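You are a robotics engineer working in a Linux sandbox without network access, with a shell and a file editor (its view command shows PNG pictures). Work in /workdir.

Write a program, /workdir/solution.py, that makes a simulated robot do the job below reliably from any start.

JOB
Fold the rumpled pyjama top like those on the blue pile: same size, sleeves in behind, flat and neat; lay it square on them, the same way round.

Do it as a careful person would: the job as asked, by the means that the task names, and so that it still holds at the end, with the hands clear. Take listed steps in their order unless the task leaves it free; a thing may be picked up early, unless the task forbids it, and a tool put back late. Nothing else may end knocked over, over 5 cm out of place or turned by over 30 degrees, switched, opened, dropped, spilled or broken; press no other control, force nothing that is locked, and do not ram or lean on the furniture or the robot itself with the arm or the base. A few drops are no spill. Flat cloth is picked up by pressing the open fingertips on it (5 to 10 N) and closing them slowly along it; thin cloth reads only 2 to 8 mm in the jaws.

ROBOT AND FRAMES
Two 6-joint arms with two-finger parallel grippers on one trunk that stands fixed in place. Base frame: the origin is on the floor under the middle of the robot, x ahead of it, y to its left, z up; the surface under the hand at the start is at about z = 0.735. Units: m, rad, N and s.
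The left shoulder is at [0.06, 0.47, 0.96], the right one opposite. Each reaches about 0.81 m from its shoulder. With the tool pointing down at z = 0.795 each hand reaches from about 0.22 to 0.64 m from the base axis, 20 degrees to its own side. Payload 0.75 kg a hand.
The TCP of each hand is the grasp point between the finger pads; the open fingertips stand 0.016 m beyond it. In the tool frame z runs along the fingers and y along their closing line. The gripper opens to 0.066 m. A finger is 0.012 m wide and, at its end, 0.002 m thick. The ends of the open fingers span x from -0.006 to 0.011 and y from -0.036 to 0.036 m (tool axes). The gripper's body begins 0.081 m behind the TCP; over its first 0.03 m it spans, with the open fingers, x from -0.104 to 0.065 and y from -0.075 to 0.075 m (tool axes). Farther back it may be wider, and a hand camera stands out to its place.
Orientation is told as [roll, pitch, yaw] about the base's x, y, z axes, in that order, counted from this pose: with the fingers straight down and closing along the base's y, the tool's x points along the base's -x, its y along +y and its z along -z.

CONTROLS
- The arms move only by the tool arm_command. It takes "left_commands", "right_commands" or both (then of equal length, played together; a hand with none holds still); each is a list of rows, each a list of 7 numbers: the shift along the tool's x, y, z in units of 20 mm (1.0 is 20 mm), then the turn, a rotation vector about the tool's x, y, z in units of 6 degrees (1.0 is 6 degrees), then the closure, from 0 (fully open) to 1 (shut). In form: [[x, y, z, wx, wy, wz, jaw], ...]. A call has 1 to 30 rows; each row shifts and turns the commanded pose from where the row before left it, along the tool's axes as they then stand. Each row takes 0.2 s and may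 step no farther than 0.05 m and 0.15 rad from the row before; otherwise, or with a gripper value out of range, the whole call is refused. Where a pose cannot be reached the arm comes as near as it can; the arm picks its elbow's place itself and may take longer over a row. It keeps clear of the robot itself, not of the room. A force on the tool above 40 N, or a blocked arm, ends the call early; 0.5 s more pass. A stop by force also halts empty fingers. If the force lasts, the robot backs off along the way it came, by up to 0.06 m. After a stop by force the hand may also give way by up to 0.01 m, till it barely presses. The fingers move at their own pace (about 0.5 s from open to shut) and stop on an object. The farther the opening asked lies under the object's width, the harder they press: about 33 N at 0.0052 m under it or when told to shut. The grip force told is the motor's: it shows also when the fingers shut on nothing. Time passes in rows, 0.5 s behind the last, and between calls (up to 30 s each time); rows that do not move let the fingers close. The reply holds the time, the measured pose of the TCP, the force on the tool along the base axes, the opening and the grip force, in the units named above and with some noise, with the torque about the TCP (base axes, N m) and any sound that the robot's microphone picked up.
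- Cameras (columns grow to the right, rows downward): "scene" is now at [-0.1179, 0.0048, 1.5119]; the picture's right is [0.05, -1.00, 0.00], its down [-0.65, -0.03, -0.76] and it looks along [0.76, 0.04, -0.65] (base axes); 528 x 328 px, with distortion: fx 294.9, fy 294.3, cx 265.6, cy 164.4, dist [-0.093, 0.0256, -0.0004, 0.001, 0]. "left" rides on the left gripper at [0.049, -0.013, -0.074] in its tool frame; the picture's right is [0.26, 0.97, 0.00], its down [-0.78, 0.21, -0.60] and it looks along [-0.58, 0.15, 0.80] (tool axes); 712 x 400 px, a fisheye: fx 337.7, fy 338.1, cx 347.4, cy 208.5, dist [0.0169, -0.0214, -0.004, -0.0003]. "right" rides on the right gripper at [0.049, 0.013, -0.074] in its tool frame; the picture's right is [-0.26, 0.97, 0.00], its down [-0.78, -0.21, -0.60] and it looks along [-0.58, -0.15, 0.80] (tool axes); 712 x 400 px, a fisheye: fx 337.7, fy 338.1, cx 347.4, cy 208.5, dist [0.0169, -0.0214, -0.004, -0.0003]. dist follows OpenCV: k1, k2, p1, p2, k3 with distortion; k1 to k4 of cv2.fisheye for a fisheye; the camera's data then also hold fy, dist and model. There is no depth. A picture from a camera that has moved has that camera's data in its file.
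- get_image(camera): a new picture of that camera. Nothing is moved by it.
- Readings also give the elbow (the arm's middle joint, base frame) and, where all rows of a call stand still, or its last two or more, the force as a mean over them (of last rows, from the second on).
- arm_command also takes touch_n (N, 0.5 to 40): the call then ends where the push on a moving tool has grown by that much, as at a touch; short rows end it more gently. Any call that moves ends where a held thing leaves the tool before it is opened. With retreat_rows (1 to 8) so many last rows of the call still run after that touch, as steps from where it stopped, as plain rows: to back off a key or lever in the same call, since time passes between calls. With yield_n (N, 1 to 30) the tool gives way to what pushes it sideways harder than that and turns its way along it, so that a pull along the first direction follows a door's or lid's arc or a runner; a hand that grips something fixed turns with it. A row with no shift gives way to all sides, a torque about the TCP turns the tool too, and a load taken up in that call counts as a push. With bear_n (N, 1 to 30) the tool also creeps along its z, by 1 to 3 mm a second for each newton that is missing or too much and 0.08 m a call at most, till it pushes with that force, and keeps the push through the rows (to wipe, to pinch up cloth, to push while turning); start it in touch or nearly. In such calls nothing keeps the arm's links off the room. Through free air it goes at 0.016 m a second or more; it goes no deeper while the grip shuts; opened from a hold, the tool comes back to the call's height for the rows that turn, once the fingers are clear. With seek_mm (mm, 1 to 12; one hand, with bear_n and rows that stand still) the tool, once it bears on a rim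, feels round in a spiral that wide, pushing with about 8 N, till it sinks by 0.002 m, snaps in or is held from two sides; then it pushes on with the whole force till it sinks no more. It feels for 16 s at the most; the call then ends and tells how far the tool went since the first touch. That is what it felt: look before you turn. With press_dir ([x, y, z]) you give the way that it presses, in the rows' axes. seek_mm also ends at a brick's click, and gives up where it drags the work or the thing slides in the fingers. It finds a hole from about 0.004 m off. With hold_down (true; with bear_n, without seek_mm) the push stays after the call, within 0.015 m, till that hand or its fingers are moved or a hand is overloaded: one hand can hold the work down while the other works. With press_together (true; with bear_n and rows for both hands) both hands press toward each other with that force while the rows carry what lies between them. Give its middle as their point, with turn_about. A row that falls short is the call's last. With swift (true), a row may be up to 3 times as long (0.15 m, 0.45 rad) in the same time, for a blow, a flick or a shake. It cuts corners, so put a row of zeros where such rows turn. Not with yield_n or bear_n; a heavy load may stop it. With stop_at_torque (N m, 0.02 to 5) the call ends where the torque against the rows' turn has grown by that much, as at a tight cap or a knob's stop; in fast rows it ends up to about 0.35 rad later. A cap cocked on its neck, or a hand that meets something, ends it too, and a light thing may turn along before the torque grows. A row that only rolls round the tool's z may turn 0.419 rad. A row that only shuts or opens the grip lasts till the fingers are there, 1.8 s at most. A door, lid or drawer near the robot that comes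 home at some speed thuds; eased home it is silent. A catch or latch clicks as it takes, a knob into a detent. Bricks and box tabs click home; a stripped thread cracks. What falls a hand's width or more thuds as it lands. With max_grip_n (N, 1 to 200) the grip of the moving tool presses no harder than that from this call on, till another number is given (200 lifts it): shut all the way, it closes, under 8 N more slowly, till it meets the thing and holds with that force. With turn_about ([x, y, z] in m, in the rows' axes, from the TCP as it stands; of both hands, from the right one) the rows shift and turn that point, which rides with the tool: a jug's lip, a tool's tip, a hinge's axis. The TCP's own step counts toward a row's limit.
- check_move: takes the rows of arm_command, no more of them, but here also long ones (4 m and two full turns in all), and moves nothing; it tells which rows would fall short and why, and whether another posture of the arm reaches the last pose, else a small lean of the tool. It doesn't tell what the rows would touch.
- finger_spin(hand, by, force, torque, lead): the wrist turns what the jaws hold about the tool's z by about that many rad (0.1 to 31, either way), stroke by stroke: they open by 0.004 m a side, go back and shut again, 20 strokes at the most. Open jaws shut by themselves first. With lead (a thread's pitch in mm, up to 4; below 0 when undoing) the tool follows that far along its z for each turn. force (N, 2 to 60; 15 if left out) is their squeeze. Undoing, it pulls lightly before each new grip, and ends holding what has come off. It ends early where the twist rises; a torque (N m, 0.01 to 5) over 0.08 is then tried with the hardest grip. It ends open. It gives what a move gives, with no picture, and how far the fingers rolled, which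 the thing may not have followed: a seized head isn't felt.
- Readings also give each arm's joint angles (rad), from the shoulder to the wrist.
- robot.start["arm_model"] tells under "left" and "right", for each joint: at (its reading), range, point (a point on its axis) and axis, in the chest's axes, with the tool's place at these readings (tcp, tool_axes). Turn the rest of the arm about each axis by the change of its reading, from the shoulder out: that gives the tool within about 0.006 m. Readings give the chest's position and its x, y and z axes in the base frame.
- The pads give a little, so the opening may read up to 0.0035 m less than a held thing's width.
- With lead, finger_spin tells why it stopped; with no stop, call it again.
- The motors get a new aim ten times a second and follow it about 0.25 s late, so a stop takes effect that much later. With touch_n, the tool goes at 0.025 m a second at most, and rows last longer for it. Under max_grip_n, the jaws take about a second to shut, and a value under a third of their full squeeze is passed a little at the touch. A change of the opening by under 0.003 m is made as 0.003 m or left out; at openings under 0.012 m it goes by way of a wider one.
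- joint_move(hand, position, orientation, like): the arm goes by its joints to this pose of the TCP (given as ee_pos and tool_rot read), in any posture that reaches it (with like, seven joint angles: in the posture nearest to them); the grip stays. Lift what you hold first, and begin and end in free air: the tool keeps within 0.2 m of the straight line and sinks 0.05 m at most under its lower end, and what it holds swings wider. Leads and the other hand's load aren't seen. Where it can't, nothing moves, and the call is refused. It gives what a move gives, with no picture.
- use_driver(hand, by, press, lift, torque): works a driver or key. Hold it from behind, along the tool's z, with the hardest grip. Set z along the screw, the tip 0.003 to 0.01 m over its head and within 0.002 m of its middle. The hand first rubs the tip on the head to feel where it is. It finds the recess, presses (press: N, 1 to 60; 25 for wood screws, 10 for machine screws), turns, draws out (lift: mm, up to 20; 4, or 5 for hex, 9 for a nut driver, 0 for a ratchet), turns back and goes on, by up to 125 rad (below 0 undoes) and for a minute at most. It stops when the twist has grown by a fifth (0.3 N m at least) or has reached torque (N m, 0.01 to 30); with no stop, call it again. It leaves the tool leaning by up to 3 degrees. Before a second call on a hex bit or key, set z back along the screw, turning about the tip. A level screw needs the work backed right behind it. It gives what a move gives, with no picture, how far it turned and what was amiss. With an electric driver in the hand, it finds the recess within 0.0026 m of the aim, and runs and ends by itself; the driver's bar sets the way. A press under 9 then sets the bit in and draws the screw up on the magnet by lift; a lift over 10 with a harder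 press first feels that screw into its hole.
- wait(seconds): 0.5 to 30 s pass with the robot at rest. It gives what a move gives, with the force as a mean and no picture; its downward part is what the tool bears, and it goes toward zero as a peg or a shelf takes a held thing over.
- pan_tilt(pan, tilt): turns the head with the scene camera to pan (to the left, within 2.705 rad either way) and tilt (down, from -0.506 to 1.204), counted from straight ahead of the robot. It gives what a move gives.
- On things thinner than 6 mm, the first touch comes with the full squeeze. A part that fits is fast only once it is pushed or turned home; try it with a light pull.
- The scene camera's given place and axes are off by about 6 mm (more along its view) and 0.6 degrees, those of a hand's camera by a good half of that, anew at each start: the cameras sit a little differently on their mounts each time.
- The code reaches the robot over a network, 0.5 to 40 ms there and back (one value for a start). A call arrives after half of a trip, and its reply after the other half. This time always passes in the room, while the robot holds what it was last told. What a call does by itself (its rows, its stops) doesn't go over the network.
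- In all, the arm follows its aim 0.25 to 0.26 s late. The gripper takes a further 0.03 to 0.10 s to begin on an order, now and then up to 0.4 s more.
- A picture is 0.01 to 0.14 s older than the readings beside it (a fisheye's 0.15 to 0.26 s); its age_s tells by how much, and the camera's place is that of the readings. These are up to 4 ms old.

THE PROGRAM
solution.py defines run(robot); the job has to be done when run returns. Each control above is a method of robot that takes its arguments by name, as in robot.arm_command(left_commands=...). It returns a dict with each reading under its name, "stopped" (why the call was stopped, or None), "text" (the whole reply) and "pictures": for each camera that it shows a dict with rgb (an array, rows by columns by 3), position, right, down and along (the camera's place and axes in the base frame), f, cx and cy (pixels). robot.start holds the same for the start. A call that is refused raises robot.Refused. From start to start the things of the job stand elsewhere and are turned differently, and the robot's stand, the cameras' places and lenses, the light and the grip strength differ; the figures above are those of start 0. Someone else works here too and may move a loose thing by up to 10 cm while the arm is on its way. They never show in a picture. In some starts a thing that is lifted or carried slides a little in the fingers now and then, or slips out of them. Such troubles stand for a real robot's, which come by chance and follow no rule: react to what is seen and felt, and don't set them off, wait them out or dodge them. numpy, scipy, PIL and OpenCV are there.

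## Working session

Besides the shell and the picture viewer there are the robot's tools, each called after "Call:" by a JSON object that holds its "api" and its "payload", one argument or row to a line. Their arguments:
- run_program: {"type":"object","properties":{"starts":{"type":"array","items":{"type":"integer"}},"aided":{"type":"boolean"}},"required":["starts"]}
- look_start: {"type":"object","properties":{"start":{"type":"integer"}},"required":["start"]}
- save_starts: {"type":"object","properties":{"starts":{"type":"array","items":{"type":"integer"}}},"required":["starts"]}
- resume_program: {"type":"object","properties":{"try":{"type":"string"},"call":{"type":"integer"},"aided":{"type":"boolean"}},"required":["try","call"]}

Start 0 reads:
t: 0.0
left_ee_pos: [0.3235, 0.1448, 1.0596]
left_tool_rot: [0.012, 0.009, -0.002]
left_contact_force: [0.0, -0.2, -0.3]
left_wrist_torque: [0.03, 0.02, 0.02]
left_width: 0.0659
left_finger_force: 0.1
left_joint angles: [0.89, 0.215, 0.0, 1.293, 0.0, 1.649, 0.888]
left_elbow: [0.137, 0.375, 1.241]
right_ee_pos: [0.2635, -0.1205, 1.0802]
right_tool_rot: [-0.01, 0.007, 0.0]
right_contact_force: [0.3, 0.5, 1.0]
right_wrist_torque: [-0.03, 0.06, 0.02]
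right_width: 0.0659
right_finger_force: 0.0
right_joint angles: [1.042, 0.168, 0.0, 1.288, 0.002, 1.698, 1.042]
right_elbow: [0.1151, -0.376, 1.246]
chest position: [0.0, 0.0, 0.96]
chest axes: [[1.0, 0.0, 0.0], [0.0, 1.0, 0.0], [0.0, 0.0, 1.0]]
head pan, tilt: [0.054, 0.705]
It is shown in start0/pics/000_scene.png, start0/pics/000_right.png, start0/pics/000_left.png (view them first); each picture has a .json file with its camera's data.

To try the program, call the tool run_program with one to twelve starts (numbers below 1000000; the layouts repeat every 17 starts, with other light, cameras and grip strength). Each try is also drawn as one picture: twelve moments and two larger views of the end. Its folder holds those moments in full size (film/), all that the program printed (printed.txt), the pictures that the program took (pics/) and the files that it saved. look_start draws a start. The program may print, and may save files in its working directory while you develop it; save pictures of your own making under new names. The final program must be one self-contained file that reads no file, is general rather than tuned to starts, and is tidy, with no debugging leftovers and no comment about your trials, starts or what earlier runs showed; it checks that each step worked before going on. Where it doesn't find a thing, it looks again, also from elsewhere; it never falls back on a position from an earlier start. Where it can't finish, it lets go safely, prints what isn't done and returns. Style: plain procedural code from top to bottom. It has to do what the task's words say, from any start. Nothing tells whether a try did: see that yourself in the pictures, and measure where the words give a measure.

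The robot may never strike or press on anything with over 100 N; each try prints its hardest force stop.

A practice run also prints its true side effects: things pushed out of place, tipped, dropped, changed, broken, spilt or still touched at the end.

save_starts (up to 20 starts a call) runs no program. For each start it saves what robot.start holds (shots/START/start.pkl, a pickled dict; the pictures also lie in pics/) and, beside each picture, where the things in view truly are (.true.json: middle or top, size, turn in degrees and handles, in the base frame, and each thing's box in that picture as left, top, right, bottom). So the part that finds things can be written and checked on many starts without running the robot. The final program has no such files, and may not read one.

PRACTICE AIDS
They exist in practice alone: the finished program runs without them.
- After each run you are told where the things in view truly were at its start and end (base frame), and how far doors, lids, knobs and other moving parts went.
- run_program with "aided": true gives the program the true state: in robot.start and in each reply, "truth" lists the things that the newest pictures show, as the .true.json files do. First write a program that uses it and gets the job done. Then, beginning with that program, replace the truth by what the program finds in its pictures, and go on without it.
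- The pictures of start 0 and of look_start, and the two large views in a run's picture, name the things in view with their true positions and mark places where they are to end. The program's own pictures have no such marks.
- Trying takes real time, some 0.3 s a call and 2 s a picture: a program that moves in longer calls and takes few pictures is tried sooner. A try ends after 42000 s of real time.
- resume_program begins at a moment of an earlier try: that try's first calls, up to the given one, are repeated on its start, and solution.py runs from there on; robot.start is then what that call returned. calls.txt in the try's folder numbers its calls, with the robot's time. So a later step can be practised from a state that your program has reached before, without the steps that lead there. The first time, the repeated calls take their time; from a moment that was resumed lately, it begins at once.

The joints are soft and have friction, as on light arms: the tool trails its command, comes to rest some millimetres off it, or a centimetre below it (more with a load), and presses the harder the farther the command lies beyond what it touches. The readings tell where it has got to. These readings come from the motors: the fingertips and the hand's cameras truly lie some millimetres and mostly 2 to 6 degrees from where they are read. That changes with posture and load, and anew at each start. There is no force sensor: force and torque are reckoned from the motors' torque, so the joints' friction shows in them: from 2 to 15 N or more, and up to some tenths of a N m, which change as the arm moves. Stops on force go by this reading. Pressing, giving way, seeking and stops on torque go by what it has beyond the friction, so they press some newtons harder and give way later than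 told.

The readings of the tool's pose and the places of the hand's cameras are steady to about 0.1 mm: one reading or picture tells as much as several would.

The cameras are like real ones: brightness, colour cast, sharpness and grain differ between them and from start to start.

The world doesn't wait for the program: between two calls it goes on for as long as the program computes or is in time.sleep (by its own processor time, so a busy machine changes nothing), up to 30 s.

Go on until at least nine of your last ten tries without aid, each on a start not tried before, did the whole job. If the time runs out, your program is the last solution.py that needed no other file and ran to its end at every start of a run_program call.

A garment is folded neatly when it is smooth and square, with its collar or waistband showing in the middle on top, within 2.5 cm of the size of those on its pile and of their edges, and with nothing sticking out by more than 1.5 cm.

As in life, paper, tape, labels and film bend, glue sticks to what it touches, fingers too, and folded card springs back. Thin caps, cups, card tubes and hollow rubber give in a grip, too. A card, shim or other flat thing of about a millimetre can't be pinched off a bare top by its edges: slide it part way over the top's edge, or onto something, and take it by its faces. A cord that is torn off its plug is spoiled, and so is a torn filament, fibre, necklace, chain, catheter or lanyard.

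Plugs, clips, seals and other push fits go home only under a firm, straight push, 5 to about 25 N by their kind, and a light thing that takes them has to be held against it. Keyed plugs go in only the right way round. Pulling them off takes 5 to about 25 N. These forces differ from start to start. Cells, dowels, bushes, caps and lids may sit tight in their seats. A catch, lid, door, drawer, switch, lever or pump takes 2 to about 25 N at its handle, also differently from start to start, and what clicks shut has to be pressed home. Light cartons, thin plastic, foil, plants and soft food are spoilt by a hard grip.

```bash
cd /workdir; ls -laR . | head -50; cat start0/pics/*.json; nproc; free -g; python3 -c "import sys; print(sys.version)"; pip list 2>/dev/null
```

```text
.:
total 16
drwxr-xr-x  4 agent agent 4096 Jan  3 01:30 .
drwxr-xr-x 22 root  root  4096 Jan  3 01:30 ..
drwxr-xr-x  2 agent agent 4096 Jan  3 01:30 pics
drwxr-xr-x  3 agent agent 4096 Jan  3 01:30 start0

./pics:
total 8
drwxr-xr-x 2 agent agent 4096 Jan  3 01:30 .
drwxr-xr-x 4 agent agent 4096 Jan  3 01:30 ..

./start0:
total 12
drwxr-xr-x 3 agent agent 4096 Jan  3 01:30 .
drwxr-xr-x 4 agent agent 4096 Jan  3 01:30 ..
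drwxr-xr-x 2 agent agent 4096 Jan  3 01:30 pics

./start0/pics:
total 984
drwxr-xr-x 2 agent agent   4096 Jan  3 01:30 .
drwxr-xr-x 3 agent agent   4096 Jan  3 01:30 ..
-rw-r--r-- 1 agent agent    272 Jan  1  1970 000_left.json
-rw-r--r-- 1 agent agent 396853 Jan  1  1970 000_left.png
-rw-r--r-- 1 agent agent    277 Jan  1  1970 000_right.json
-rw-r--r-- 1 agent agent 366513 Jan  1  1970 000_right.png
-rw-r--r-- 1 agent agent    276 Jan  1  1970 000_scene.json
-rw-r--r-- 1 agent agent 218491 Jan  1  1970 000_scene.png
{"position": [0.276, 0.1308, 1.133], "right": [-0.2544, 0.967, 0.0137], "down": [0.7812, 0.1972, 0.5924], "along": [0.5701, 0.1614, -0.8056], "f": 337.7, "cx": 347.4, "cy": 208.5, "fy": 338.1, "dist": [0.0169, -0.0214, -0.004, -0.0003], "model": "fisheye", "age_s": 0.198}{"position": [0.2156, -0.1066, 1.1555], "right": [0.2556, 0.9667, -0.0111], "down": [0.7798, -0.1994, 0.5934], "along": [0.5714, -0.1603, -0.8048], "f": 337.7, "cx": 347.4, "cy": 208.5, "fy": 338.1, "dist": [0.0169, -0.0214, -0.004, -0.0003], "model": "fisheye", "age_s": 0.21}{"position": [-0.1179, 0.0048, 1.5119], "right": [0.0536, -0.9986, 0.0], "down": [-0.6475, -0.0347, -0.7612], "along": [0.7601, 0.0408, -0.6485], "f": 294.9, "cx": 265.6, "cy": 164.4, "fy": 294.3, "dist": [-0.093, 0.0256, -0.0004, 0.001, 0], "model": "radial", "age_s": 0.121}2
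               total        used        free      shared  buff/cache   available
Mem:               3           0           3           0           0           3
Swap:              0           0           0
3.13.15 (main, Aug  5 2026, 12:25:43) [GCC 15.3.0]
```

View /workdir/start0/pics/000_scene.png

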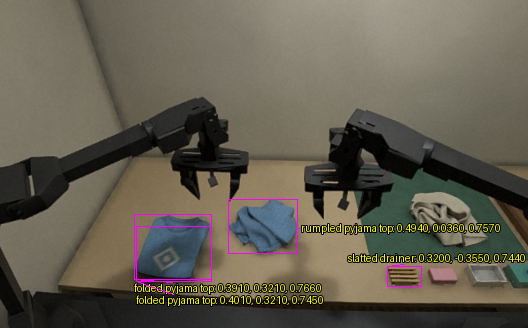

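View /workdir/start0/pics/000_right.png

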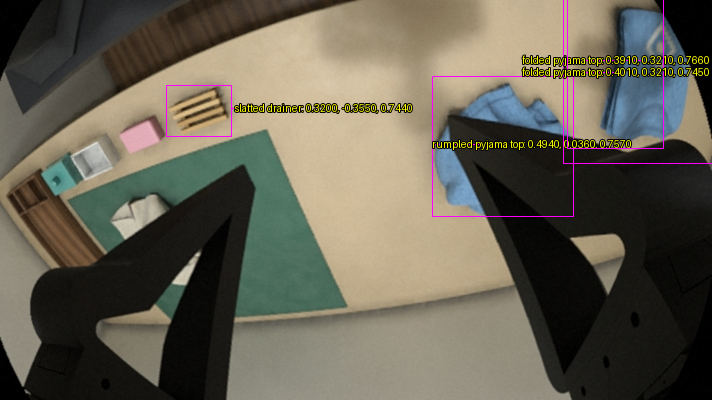

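View /workdir/start0/pics/000_left.png

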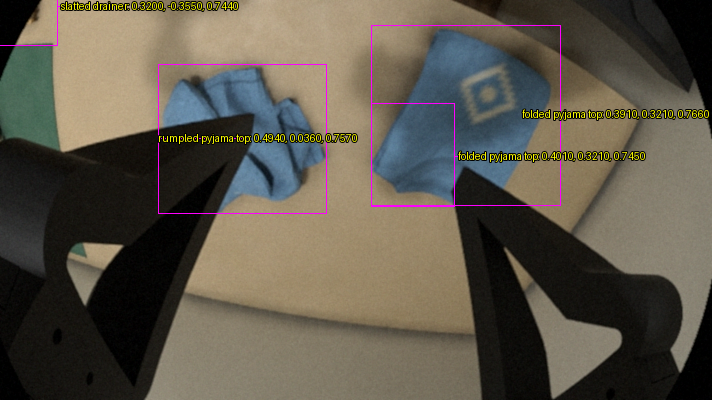

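Call:
{"api": "save_starts", "payload": {
  "starts": [0,1,2,3,4,5,6,7,8,9,10,11,12,13,14,15,16]
}}

```text
shots/0: start.pkl, pics/000_scene.true.json, pics/000_right.true.json, pics/000_left.true.json
shots/1: start.pkl, pics/000_scene.true.json, pics/000_right.true.json, pics/000_left.true.json
shots/2: start.pkl, pics/000_scene.true.json, pics/000_right.true.json, pics/000_left.true.json
shots/3: start.pkl, pics/000_scene.true.json, pics/000_right.true.json, pics/000_left.true.json
shots/4: start.pkl, pics/000_scene.true.json, pics/000_right.true.json, pics/000_left.true.json
shots/5: start.pkl, pics/000_scene.true.json, pics/000_right.true.json, pics/000_left.true.json
shots/6: start.pkl, pics/000_scene.true.json, pics/000_right.true.json, pics/000_left.true.json
shots/7: start.pkl, pics/000_scene.true.json, pics/000_right.true.json, pics/000_left.true.json
shots/8: start.pkl, pics/000_scene.true.json, pics/000_right.true.json, pics/000_left.true.json
shots/9: start.pkl, pics/000_scene.true.json, pics/000_right.true.json, pics/000_left.true.json
shots/10: start.pkl, pics/000_scene.true.json, pics/000_right.true.json, pics/000_left.true.json
shots/11: start.pkl, pics/000_scene.true.json, pics/000_right.true.json, pics/000_left.true.json
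shots/12: start.pkl, pics/000_scene.true.json, pics/000_right.true.json, pics/000_left.true.json
shots/13: start.pkl, pics/000_scene.true.json, pics/000_right.true.json, pics/000_left.true.json
shots/14: start.pkl, pics/000_scene.true.json, pics/000_right.true.json, pics/000_left.true.json
shots/15: start.pkl, pics/000_scene.true.json, pics/000_right.true.json, pics/000_left.true.json
shots/16: start.pkl, pics/000_scene.true.json, pics/000_right.true.json, pics/000_left.true.json
```

Call:
{"api": "look_start", "payload": {
  "start": 1
}}

```text
t: 0.0
left_ee_pos: [0.3837, 0.1656, 0.9611]
left_tool_rot: [0.013, 0.011, 0.001]
left_contact_force: [-0.1, 0.2, -0.6]
left_wrist_torque: [-0.01, -0.04, -0.02]
left_width: 0.0661
left_finger_force: 0.1
left_joint angles: [0.754, 0.333, 0.0, 1.45, 0.0, 1.375, 0.754]
left_elbow: [0.1731, 0.364, 1.224]
right_ee_pos: [0.3288, -0.1296, 0.9968]
right_tool_rot: [-0.009, 0.009, 0.002]
right_contact_force: [1.0, 0.6, -1.3]
right_wrist_torque: [-0.05, 0.01, 0.01]
right_width: 0.0661
right_finger_force: 0.0
right_joint angles: [0.901, 0.274, 0.0, 1.419, 0.002, 1.463, 0.899]
right_elbow: [0.146, -0.361, 1.2331]
chest position: [0.0001, -0.0, 0.96]
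chest axes: [[1.0, 0.0, 0.0], [0.0, 1.0, 0.0], [0.0, 0.0, 1.0]]
head pan, tilt: [0.284, 0.922]
pictures: runs/002_start1/pics/000_scene.png, runs/002_start1/pics/000_right.png, runs/002_start1/pics/000_left.png
```

```bash
cd /workdir; ls shots/0 shots/0/pics; cat shots/0/pics/000_scene.true.json; echo; python3 -c "
import pickle
s=pickle.load(open('shots/0/start.pkl','rb'))
for k,v in s.items():
    if k=='pictures':
        for c,p in v.items(): print(c,{a:(b if a!='rgb' else b.shape) for a,b in p.items()})
    else: print(k,v)
"
python3 -c "
import numpy, scipy, cv2, PIL
print(numpy.__version__, scipy.__version__, cv2.__version__, PIL.__version__)"
python3 -c "
from PIL import Image
for part,rng in enumerate([range(0,9),range(9,17)]):
    W=Image.new('RGB',(528*3,328*3))
    for i,s in enumerate(rng):
        W.paste(Image.open(f'shots/{s}/pics/000_scene.png'),(528*(i%3),328*(i//3)))
    W.save(f'pics/all{part}.png')
"; which gcc g++ cc clang; python3 -c "import mujoco"; python3 -c "import numba"; python3 -c "import matplotlib"
```

```text
shots/0:
pics
start.pkl

shots/0/pics:
000_left.json
000_left.png
000_left.true.json
000_right.json
000_right.png
000_right.true.json
000_scene.json
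000_scene.png
000_scene.true.json
{"time_s": 0.0, "things": [{"name": "rumpled pyjama top", "centre": [0.494, 0.036, 0.757], "corners": [[0.384, 0.057, 0.75], [0.465, -0.055, 0.751], [0.605, 0.029, 0.745], [0.482, 0.164, 0.74]], "top_z": 0.8, "own_corners": [[0.439, 0.031, 0.738], [0.5, 0.04, 0.737], [0.504, -0.034, 0.736], [0.492, 0.159, 0.737]], "lies_open": 0.22, "neck": [0.549, 0.053, 0.737], "box": [228, 199, 297, 253]}, {"name": "folded pyjama top", "centre": [0.391, 0.321, 0.766], "size": [0.189, 0.229, 0.021], "yaw": -93.0, "tilt": 0, "foot_top_z": [0.756, 0.777], "box": [134, 214, 211, 279]}, {"name": "folded pyjama top", "centre": [0.401, 0.321, 0.745], "size": [0.189, 0.229, 0.021], "yaw": -95.0, "tilt": 0, "foot_top_z": [0.733, 0.757], "box": [136, 226, 211, 281]}, {"name": "slatted drainer", "centre": [0.32, -0.355, 0.744], "size": [0.045, 0.08, 0.019], "yaw": 0.0, "tilt": 0, "foot_top_z": [0.735, 0.754], "box": [387, 266, 421, 286]}]}
stopped None
text t: 0.0
left_ee_pos: [0.3235, 0.1448, 1.0596]
left_tool_rot: [0.012, 0.009, -0.002]
left_contact_force: [0.0, -0.2, -0.3]
left_wrist_torque: [0.03, 0.02, 0.02]
left_width: 0.0659
left_finger_force: 0.1
left_joint angles: [0.89, 0.215, 0.0, 1.293, 0.0, 1.649, 0.888]
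left_elbow: [0.137, 0.375, 1.241]
right_ee_pos: [0.2635, -0.1205, 1.0802]
right_tool_rot: [-0.01, 0.007, 0.0]
right_contact_force: [0.3, 0.5, 1.0]
right_wrist_torque: [-0.03, 0.06, 0.02]
right_width: 0.0659
right_finger_force: 0.0
right_joint angles: [1.042, 0.168, 0.0, 1.288, 0.002, 1.698, 1.042]
right_elbow: [0.1151, -0.376, 1.246]
chest position: [0.0, 0.0, 0.96]
chest axes: [[1.0, 0.0, 0.0], [0.0, 1.0, 0.0], [0.0, 0.0, 1.0]]
head pan, tilt: [0.054, 0.705]
t 0.0
left_ee_pos [0.3235, 0.1448, 1.0596]
left_tool_rot [0.012, 0.009, -0.002]
left_contact_force [0.0, -0.2, -0.3]
left_wrist_torque [0.03, 0.02, 0.02]
left_width 0.0659
left_finger_force 0.1
left_joint angles [0.89, 0.215, 0.0, 1.293, 0.0, 1.649, 0.888]
left_elbow [0.137, 0.375, 1.241]
right_ee_pos [0.2635, -0.1205, 1.0802]
right_tool_rot [-0.01, 0.007, 0.0]
right_contact_force [0.3, 0.5, 1.0]
right_wrist_torque [-0.03, 0.06, 0.02]
right_width 0.0659
right_finger_force 0.0
right_joint angles [1.042, 0.168, 0.0, 1.288, 0.002, 1.698, 1.042]
right_elbow [0.1151, -0.376, 1.246]
chest position [0.0, 0.0, 0.96]
chest axes [[1.0, 0.0, 0.0], [0.0, 1.0, 0.0], [0.0, 0.0, 1.0]]
head pan, tilt [0.054, 0.705]
scene {'position': array([-0.1179,  0.0048,  1.5119]), 'right': array([ 0.0536, -0.9986,  0.    ]), 'down': array([-0.6475, -0.0347, -0.7612]), 'along': array([ 0.7601,  0.0408, -0.6485]), 'f': 294.9, 'cx': 265.6, 'cy': 164.4, 'fy': 294.3, 'dist': array([-0.093 ,  0.0256, -0.0004,  0.001 ,  0.    ]), 'model': 'radial', 'age_s': 0.121, 'rgb': (328, 528, 3)}
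right {'position': array([ 0.2156, -0.1066,  1.1555]), 'right': array([ 0.2556,  0.9667, -0.0111]), 'down': array([ 0.7798, -0.1994,  0.5934]), 'along': array([ 0.5714, -0.1603, -0.8048]), 'f': 337.7, 'cx': 347.4, 'cy': 208.5, 'fy': 338.1, 'dist': array([ 0.0169, -0.0214, -0.004 , -0.0003]), 'model': 'fisheye', 'age_s': 0.21, 'rgb': (400, 712, 3)}
left {'position': array([0.276 , 0.1308, 1.133 ]), 'right': array([-0.2544,  0.967 ,  0.0137]), 'down': array([0.7812, 0.1972, 0.5924]), 'along': array([ 0.5701,  0.1614, -0.8056]), 'f': 337.7, 'cx': 347.4, 'cy': 208.5, 'fy': 338.1, 'dist': array([ 0.0169, -0.0214, -0.004 , -0.0003]), 'model': 'fisheye', 'age_s': 0.198, 'rgb': (400, 712, 3)}
arm_model {'left': {'at': [0.89047, 0.21398, 0.0, 1.29381, 0.00035, 1.64864, 0.8882], 'range': [[-3.05433, 3.05433], [-1.81514, 1.22173], [0.0, 0.0], [0.03491, 3.10669], [-3.05433, 3.05433], [-1.8326, 2.19911], [-3.05433, 3.05433]], 'point': [[0.06, 0.47, -0.0481], [0.06, 0.47, 0.0], [0.06, 0.47, 0.0], [0.1367, 0.3752, 0.2805], [0.2623, 0.2201, 0.2931], [0.3251, 0.1425, 0.2994], [0.324, 0.1437, 0.1946]], 'axis': [[0.0, 0.0, -1.0], [0.7773, 0.6291, 0.0], [0.0, 0.0, 0.0], [0.7773, 0.6291, 0.0], [-0.6279, 0.7758, -0.0629], [0.7773, 0.6291, -0.0003], [0.0096, -0.0114, 0.9999]], 'slides': [False, False, False, False, False, False, False], 'tcp': [0.3232, 0.1448, 0.0996], 'tool_axes': [[-1.0, 0.0013, 0.0088], [0.0014, 0.9999, 0.0114], [-0.0088, 0.0114, -0.9999]]}, 'right': {'at': [1.04283, 0.16808, 0.0, 1.28875, 0.00209, 1.69768, 1.04179], 'range': [[-3.05433, 3.05433], [-1.81514, 1.22173], [0.0, 0.0], [0.03491, 3.10669], [-3.05433, 3.05433], [-1.8326, 2.19911], [-3.05433, 3.05433]], 'point': [[0.06, -0.47, -0.048], [0.06, -0.47, 0.0], [0.06, -0.47, 0.0], [0.1149, -0.3759, 0.2858], [0.215, -0.2043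, 0.3086], [0.265, -0.1185, 0.3199], [0.2641, -0.1195, 0.2152]], 'axis': [[0.0, 0.0, 1.0], [-0.8638, 0.5038, 0.0], [0.0, 0.0, 0.0], [-0.8638, 0.5038, 0.0], [0.5005, 0.8582, 0.1137], [-0.864, 0.5036, 0.0022], [-0.0083, -0.01, -0.9999]], 'slides': [False, False, False, False, False, False, False], 'tcp': [0.2634, -0.1205, 0.1202], 'tool_axes': [[-1.0, -0.0004, 0.0075], [-0.0005, 1.0, -0.01], [-0.0075, -0.01, -0.9999]]}}
2.3.5 1.16.1 4.12.0 12.3.0which: no gcc in (/usr/local/sbin:/usr/local/bin:/usr/sbin:/usr/bin:/sbin:/bin)
which: no g++ in (/usr/local/sbin:/usr/local/bin:/usr/sbin:/usr/bin:/sbin:/bin)
which: no cc in (/usr/local/sbin:/usr/local/bin:/usr/sbin:/usr/bin:/sbin:/bin)
which: no clang in (/usr/local/sbin:/usr/local/bin:/usr/sbin:/usr/bin:/sbin:/bin)
Traceback (most recent call last):
  File "<string>", line 1, in <module>
    import numba
ModuleNotFoundError: No module named 'numba'
Traceback (most recent call last):
  File "<string>", line 1, in <module>
    import matplotlib
ModuleNotFoundError: No module named 'matplotlib'
```

View /workdir/runs/002_start1/pics/000_scene.png

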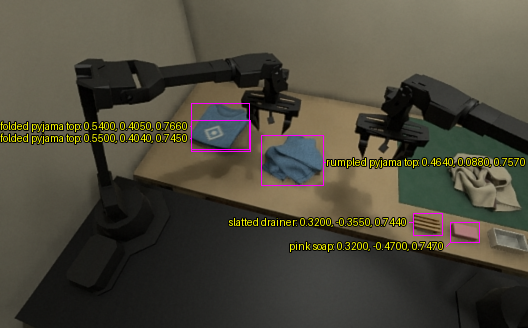

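View /workdir/pics/all0.png

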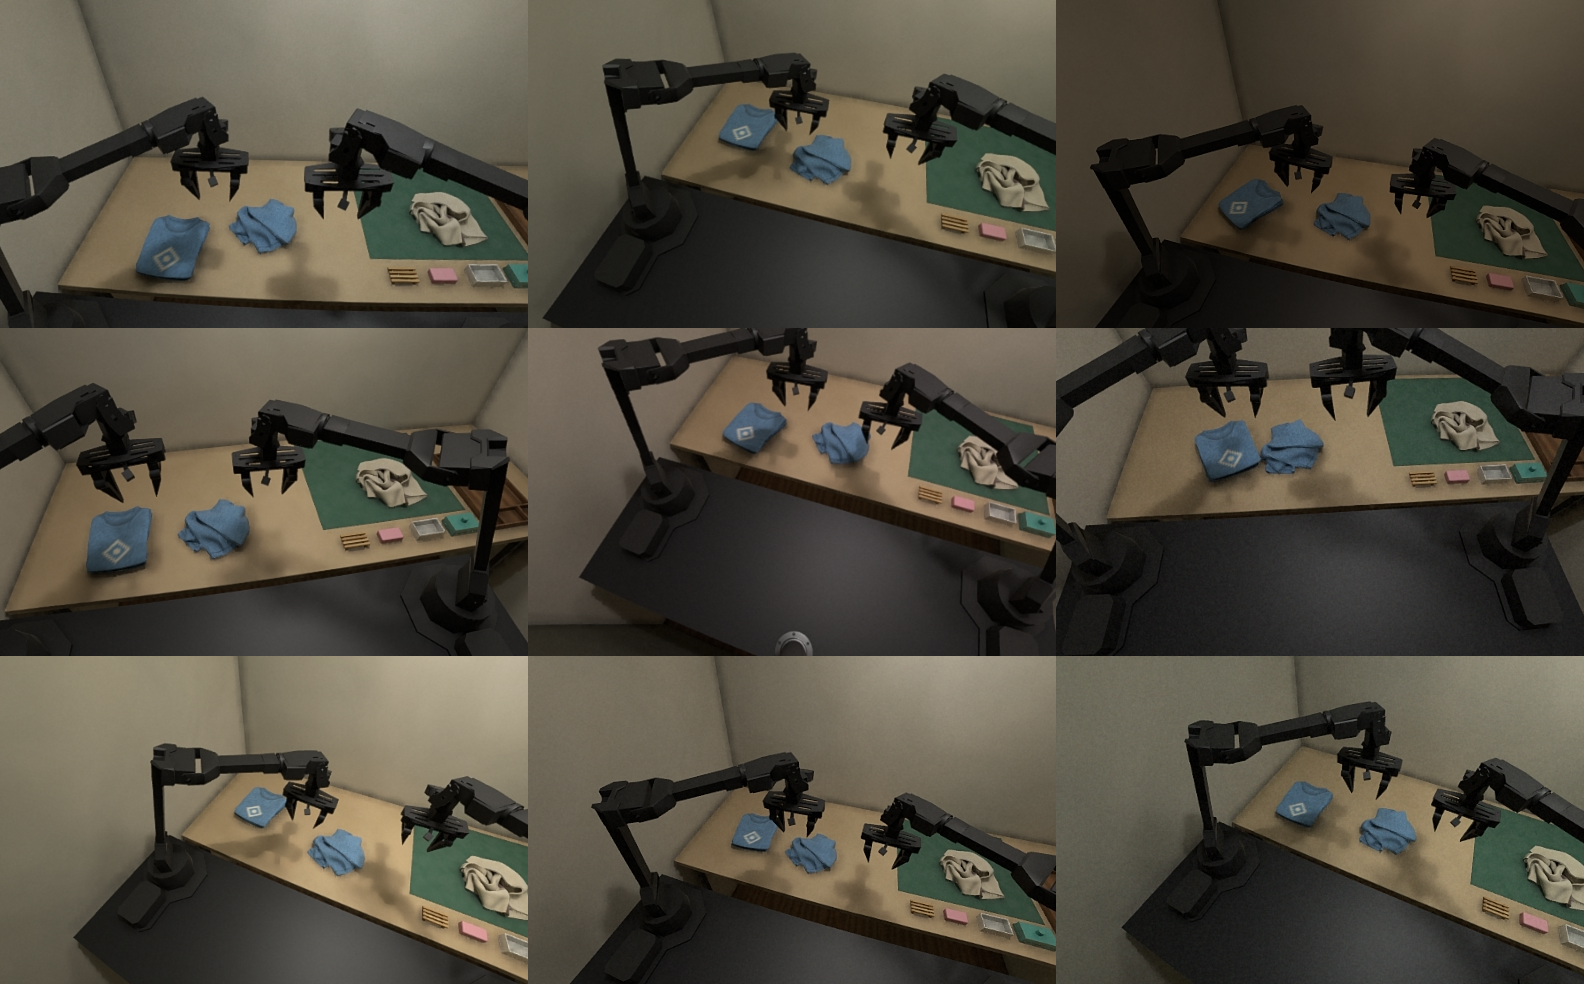

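View /workdir/pics/all1.png

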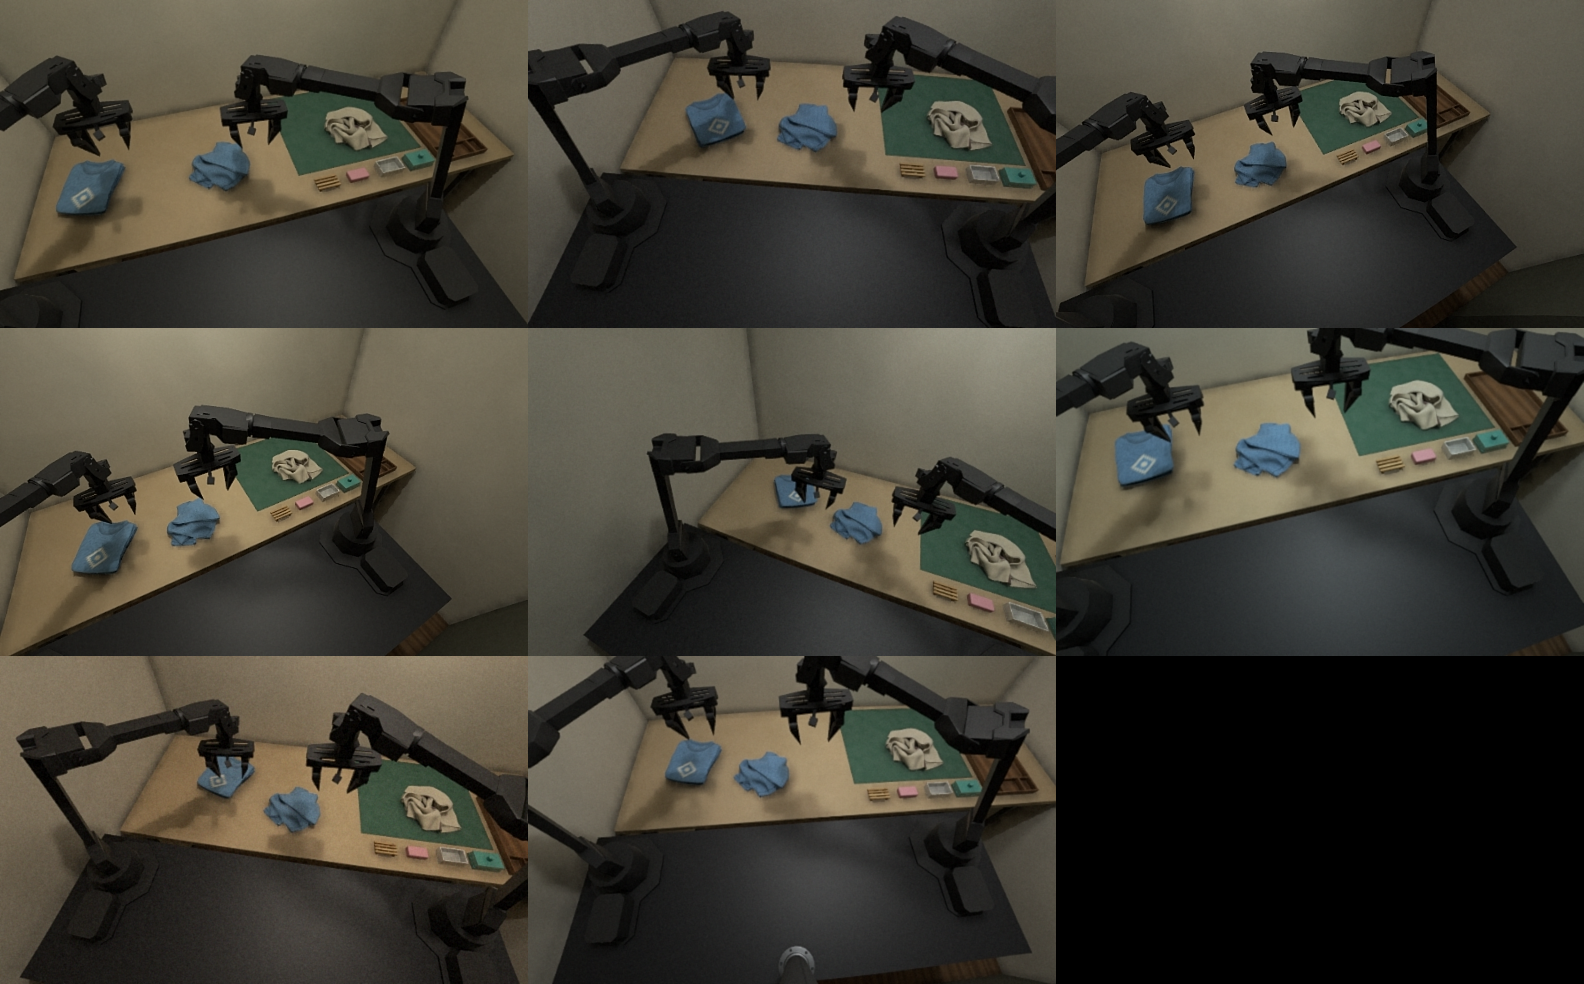

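```bash
mkdir -p /workdir/dev; cd /workdir; cat > dev/base0.py <<'EOF'
import time
import numpy as np
import cv2
from scipy.spatial.transform import Rotation as Rot

R0 = np.diag([-1.0, 1.0, -1.0])
HANDS = ("left", "right")


def rot(rpy):
    return Rot.from_euler("xyz", rpy).as_matrix() @ R0


def pose(r, h):
    return np.array(r[h + "_ee_pos"]), rot(r[h + "_tool_rot"])


def rows_to(p, R, p1, R1, j0, j1, n):
    rows = []
    w = Rot.from_matrix(R.T @ R1).as_rotvec() / n
    d = (np.asarray(p1) - p) / n
    for i in range(n):
        rows.append([float(v) for v in (*(R.T @ d / 0.02), *(w / np.radians(6)), j0 + (j1 - j0) * (i + 1) / n)])
        R = R @ Rot.from_rotvec(w).as_matrix()
    return rows


def brief(r, tag=""):
    s = f"{tag} t={r['t']:.1f}"
    for h in HANDS:
        s += f" | {h[0]} {r[h+'_ee_pos']} {r[h+'_tool_rot']} F{r[h+'_contact_force']} w{r[h+'_width']} g{r[h+'_finger_force']}"
    print(s, r["stopped"] or "", flush=True)
EOF
cat dev/base0.py > solution.py; cat >> solution.py <<'EOF'

def run(robot):
    import os
    print(os.getcwd(), os.listdir('.'))
    r = robot.start
    print(r.get('truth'))
    T0 = time.time()
    def go(goals, n, hold=2):
        nonlocal r
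        kw = {}
        for h, (p1, rpy, j) in goals.items():
            p, R = pose(r, h)
            kw[h + "_commands"] = rows_to(p, R, p1, rot(rpy), j, j, n) + [[0,0,0,0,0,0,j]]*hold
        t = time.time()
        r = robot.arm_command(**kw)
        brief(r, f"real {time.time()-t:.1f} {list(r['pictures'])}")
    go({"left": ([0.25, 0.5, 1.05], [0,0,0], 0), "right": ([0.25, -0.4, 1.05], [0,0,0], 0)}, 12)
    print(r['text'])
    go({"left": ([0.25, 0.5, 1.05], [0,0,0], 0), "right": ([0.25, -0.4, 1.05], [0,0,0], 0)}, 2)
    go({"left": ([0.25, 0.5, 1.05], [0,0,0], 0), "right": ([0.25, -0.4, 1.05], [0,0,0], 0)}, 2)
    t = time.time()
    r = robot.pan_tilt(pan=0.1, tilt=0.9)
    print(time.time()-t, r['text'], list(r['pictures']))
    t = time.time()
    q = robot.get_image(camera="scene")
    print(time.time()-t, q['text'], list(q))
    go({"left": ([0.33, 0.3, 0.92], [0,0.5,0], 0), "right": ([0.42, 0.04, 0.95], [0,0.5,0], 0)}, 14)
    robot.get_image(camera="left"); robot.get_image(camera="right")
    go({"left": ([0.36, 0.15, 0.83], [0.7,0.3,0], 0), "right": ([0.35, -0.2, 1.1], [0,0.5,0], 0)}, 14)
    robot.get_image(camera="left"); robot.get_image(camera="right")
    go({"left": ([0.26, 0.32, 0.85], [0,0,0], 0), "right": ([0.45, 0.0, 1.15], [0,0.5,0], 0)}, 14)
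    robot.get_image(camera="left"); robot.get_image(camera="right")
    print('total', time.time()-T0)
EOF
```

```text
(no output)
```

Call:
{"api": "run_program", "payload": {
  "starts": [0],
  "aided": true
}}

```text
start 0: the program ran to its end; ended at 15 s after 14 calls; force stops 0; side effects: none; picture: runs/003_start0/film.png
truly, at the start (base frame, m): rumpled pyjama top middle [0.494, 0.036, 0.757], its own corners (two of the hem, then the upper outer ends) [[0.439, 0.031, 0.738], [0.5, 0.04, 0.737], [0.504, -0.034, 0.736], [0.492, 0.159, 0.737]], the middle of its top edge [0.549, 0.053, 0.737], 22% lying open; folded pyjama top middle [0.391, 0.321, 0.766], turned -93.0 degrees; folded pyjama top middle [0.401, 0.321, 0.745], turned -95.0 degrees; slatted drainer middle [0.32, -0.355, 0.744], turned 0.0 degrees
truly, at the end (base frame, m): rumpled pyjama top middle [0.494, 0.036, 0.757], its own corners (two of the hem, then the upper outer ends) [[0.439, 0.031, 0.738], [0.5, 0.04, 0.737], [0.504, -0.034, 0.736], [0.492, 0.159, 0.737]], the middle of its top edge [0.549, 0.053, 0.737], 22% lying open; folded pyjama top middle [0.391, 0.321, 0.766], turned -93.0 degrees; folded pyjama top middle [0.401, 0.321, 0.745], turned -95.0 degrees; slatted drainer middle [0.32, -0.355, 0.744], turned 0.0 degrees; pink soap middle [0.32, -0.47, 0.747], turned 0.0 degrees
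e: 0.1
left_joint angles: [-0.169, -0.543, 0.0, 2.112, 0.014, 1.581, -0.166]
left_elbow: [-0.0431, 0.452, 1.248]
right_ee_pos: [0.2516, -0.3973, 1.0496]
right_tool_rot: [0.005, 0.005, -0.002]
right_contact_force: [8.4, 4.5, 3.3]
right_mean force: [7.89, 3.69, 3.38]
right_wrist_torque: [0.01, -0.3, -0.02]
right_width: 0.0659
right_finger_force: 0.0
right_joint angles: [0.356, -0.51, 0.0, 2.086, 0.007, 1.569, 0.356]
right_elbow: [-0.0289, -0.5031, 1.251]
left joints allow a turn about the tool's z of: [2.793, -3.142]
right joints allow a turn about the tool's z of: [2.618, -3.316]
chest position: [0.0, 0.0, 0.96]
chest axes: [[1.0, 0.0, 0.0], [0.0, 1.0, 0.0], [0.0, 0.0, 1.0]]
head pan, tilt: [0.054, 0.705]
real 0.8 [] t=4.7 | l [0.2497, 0.4996, 1.0498] [-0.007, 0.0, -0.002] F[10.1, 2.6, 5.4] w0.0659 g0.1 | r [0.2498, -0.4017, 1.0493] [0.009, 0.002, -0.001] F[7.7, 4.6, 3.6] w0.0659 g0.0 
real 0.8 [] t=6.0 | l [0.2496, 0.5005, 1.05] [-0.002, 0.0, -0.002] F[9.6, 2.7, 5.5] w0.0659 g0.0 | r [0.2497, -0.4007, 1.0493] [0.005, 0.0, 0.002] F[6.0, 0.6, 1.5] w0.0659 g0.1 
0.7483675479888916 t: 7.2
left_ee_pos: [0.2496, 0.5005, 1.05]
left_tool_rot: [-0.002, 0.0, -0.002]
left_contact_force: [8.7, 2.0, 4.7]
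left_wrist_torque: [-0.1, 0.03, -0.02]
left_width: 0.0659
left_finger_force: 0.0
left_joint angles: [-0.162, -0.557, 0.0, 2.115, 0.002, 1.583, -0.164]
left_elbow: [-0.0469, 0.453, 1.246]
right_ee_pos: [0.2496, -0.4005, 1.0493]
right_tool_rot: [0.002, -0.002, 0.002]
right_contact_force: [6.6, 1.1, 1.6]
right_wrist_torque: [0.15, -0.09, 0.02]
right_width: 0.0659
right_finger_force: 0.1
right_joint angles: [0.349, -0.524, 0.0, 2.096, 0.002, 1.569, 0.346]
right_elbow: [-0.0319, -0.504, 1.25]
chest position: [0.0, 0.0, 0.96]
chest axes: [[1.0, 0.0, 0.0], [0.0, 1.0, 0.0], [0.0, 0.0, 1.0]]
head pan, tilt: [0.099, 0.901] []
0.34546852111816406 taken ['stopped', 'text', 'taken', 'truth', 'pictures']
real 1.9 [] t=10.3 | l [0.315, 0.334, 0.938] [0.018, 0.42, 0.007] F[-10.6, 5.2, -2.3] w0.0659 g0.1 | r [0.3827, -0.0592, 0.97] [-0.011, 0.382, -0.003] F[-8.8, -8.3, -0.5] w0.0659 g0.0 
real 2.5 [] t=14.1 | l [0.3621, 0.1477, 0.8296] [0.698, 0.307, 0.0] F[-15.1, 20.0, 2.2] w0.0659 g0.0 | r [0.3528, -0.1962, 1.0882] [-0.021, 0.522, -0.012] F[15.3, 12.3, 4.7] w0.0659 g0.1 
real 0.5 [] t=15.0 | l [0.3525, 0.1598, 0.8157] [0.68, 0.306, -0.004] F[13.9, -18.4, -6.3] w0.0659 g0.0 | r [0.3531, -0.1953, 1.0925] [-0.012, 0.517, -0.01] F[-5.7, -4.7, -7.0] w0.0659 g0.1 
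total 13.270091772079468
```

```bash
cd /workdir; ls -R runs/003_start0; head -c 2500 runs/003_start0/printed.txt; cat runs/003_start0/calls.txt | cut -c1-400
```

```text
runs/003_start0:
calls.txt
film
film.png
pics
printed.txt
solution.py

runs/003_start0/film:
00_0s.png
01_0s.png
02_6s.png
03_6s.png
04_6s.png
05_7s.png
06_7s.png
07_14s.png
08_14s.png
09_14s.png
10_15s.png
11_15s.png

runs/003_start0/pics:
000_left.json
000_left.png
000_right.json
000_right.png
000_scene.json
000_scene.png
006_scene.json
006_scene.png
008_left.json
008_left.png
009_right.json
009_right.png
012_left.json
012_left.png
013_right.json
013_right.png
015_left.json
015_left.png
016_right.json
016_right.png
/workdir/runs/003_start0 ['.link', 'solution.py', 'printed.txt', 'pics']
[{'name': 'rumpled pyjama top', 'centre': [0.494, 0.036, 0.757], 'corners': [[0.384, 0.057, 0.75], [0.465, -0.055, 0.751], [0.605, 0.029, 0.745], [0.482, 0.164, 0.74]], 'top_z': 0.8, 'own_corners': [[0.439, 0.031, 0.738], [0.5, 0.04, 0.737], [0.504, -0.034, 0.736], [0.492, 0.159, 0.737]], 'lies_open': 0.22, 'neck': [0.549, 0.053, 0.737]}, {'name': 'folded pyjama top', 'centre': [0.391, 0.321, 0.766], 'size': [0.189, 0.229, 0.021], 'yaw': -93.0, 'tilt': 0, 'foot_top_z': [0.756, 0.777]}, {'name': 'folded pyjama top', 'centre': [0.401, 0.321, 0.745], 'size': [0.189, 0.229, 0.021], 'yaw': -95.0, 'tilt': 0, 'foot_top_z': [0.733, 0.757]}, {'name': 'slatted drainer', 'centre': [0.32, -0.355, 0.744], 'size': [0.045, 0.08, 0.019], 'yaw': 0.0, 'tilt': 0, 'foot_top_z': [0.735, 0.754]}]
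real 2.0 [] t=3.4 | l [0.2519, 0.5, 1.0486] [-0.016, 0.005, 0.004] F[10.6, 0.4, 5.9] w0.0659 g0.1 | r [0.2516, -0.3973, 1.0496] [0.005, 0.005, -0.002] F[8.4, 4.5, 3.3] w0.0659 g0.0 
t: 3.4
left_ee_pos: [0.2519, 0.5, 1.0486]
left_tool_rot: [-0.016, 0.005, 0.004]
left_contact_force: [10.6, 0.4, 5.9]
left_mean force: [10.23, 0.62, 4.55]
left_wrist_torque: [0.15, -0.25, 0.04]
left_width: 0.0659
left_finger_force: 0.1
left_joint angles: [-0.169, -0.543, 0.0, 2.112, 0.014, 1.581, -0.166]
left_elbow: [-0.0431, 0.452, 1.248]
right_ee_pos: [0.2516, -0.3973, 1.0496]
right_tool_rot: [0.005, 0.005, -0.002]
right_contact_force: [8.4, 4.5, 3.3]
right_mean force: [7.89, 3.69, 3.38]
right_wrist_torque: [0.01, -0.3, -0.02]
right_width: 0.0659
right_finger_force: 0.0
right_joint angles: [0.356, -0.51, 0.0, 2.086, 0.007, 1.569, 0.356]
right_elbow: [-0.0289, -0.5031, 1.251]
left joints allow a turn about the tool's z of: [2.793, -3.142]
right joints allow a turn about the tool's z of: [2.618, -3.316]
chest position: [0.0, 0.0, 0.96]
chest axes: [[1.0, 0.0, 0.0], [0.0, 1.0, 0.0], [0.0, 0.0, 1.0]]
head pan, tilt: [0.054, 0.705]
real 0.8 [] t=4.7 | l [0.2497, 0.4996, 1.0498] [-0.007, 0.0, -0.002] F[10.1, 2.6, 5.4] w0.0659 g0.1 | r [0.2498, -0.4017, 1.0493] [0.009, 0.002, -0.001] F[7.7, 4.6, 3.6] w0.0659 g0.0 
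real 0.8 [] t=6.0 | l [0.2496, 0.5005, 1.05] [-0.002, 0.0, -0.002] F[9.6, 2.7, 5.5] w0.0659 g0.0 | r [0.2497, -0.4007, 1.0493] [0.005, 0.0, 0.002] F[6.0, 0.6, 1.5] w0.0659 g0.1 
0.7483675479888916 t: 7.2
left_ee_pos: [0.2496, 0.5005, 1.05]
left_tool_rot: [-0.002, 0.0, -0.002]
left_contact_force: [8.7, 2.0, 4.7]
left_wrist_torque: [1 3.4 s arm_command
2 4.7 s arm_command
3 6.0 s arm_command
4 7.2 s pan_tilt
5 7.2 s get_image
6 10.3 s arm_command
7 10.3 s get_image
8 10.4 s get_image
9 14.1 s arm_command
10 14.2 s get_image
11 14.2 s get_image
12 15.0 s arm_command
13 15.0 s get_image
14 15.0 s get_image
```

View /workdir/runs/003_start0/film.png

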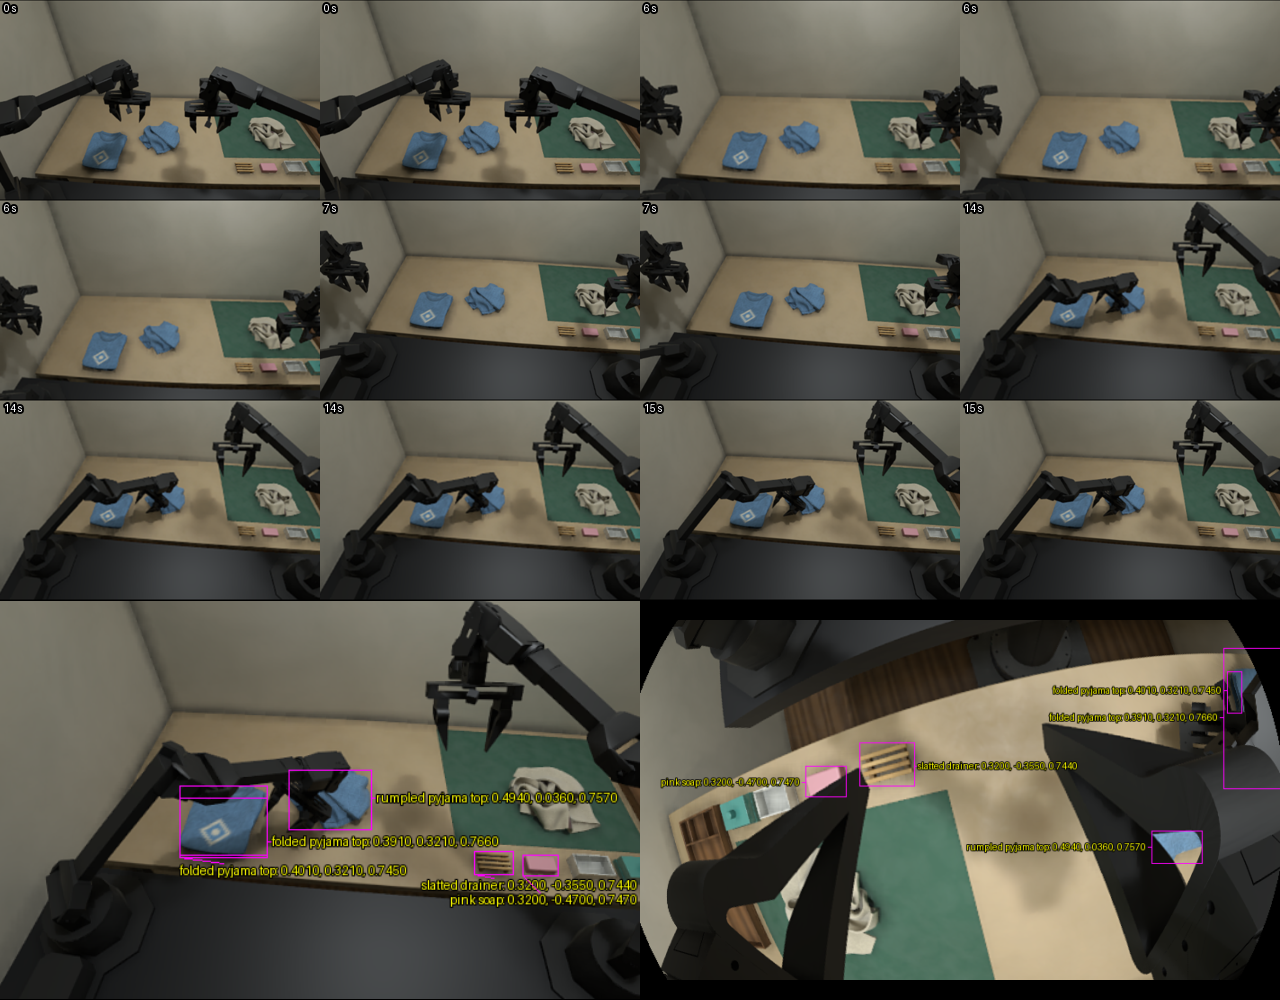

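```bash
cd /workdir; python3 -c "
from PIL import Image
d='runs/003_start0/pics/'
W=Image.new('RGB',(712*2,800))
for i,n in enumerate(['008_left','009_right','012_left','015_left']):
    W.paste(Image.open(d+n+'.png').rotate(180),(712*(i%2),400*(i//2)))
W.save('pics/a.png')
Image.open(d+'006_scene.png').resize((1584,984),Image.LANCZOS).save('pics/b.png')
"
```

```text
(no output)
```

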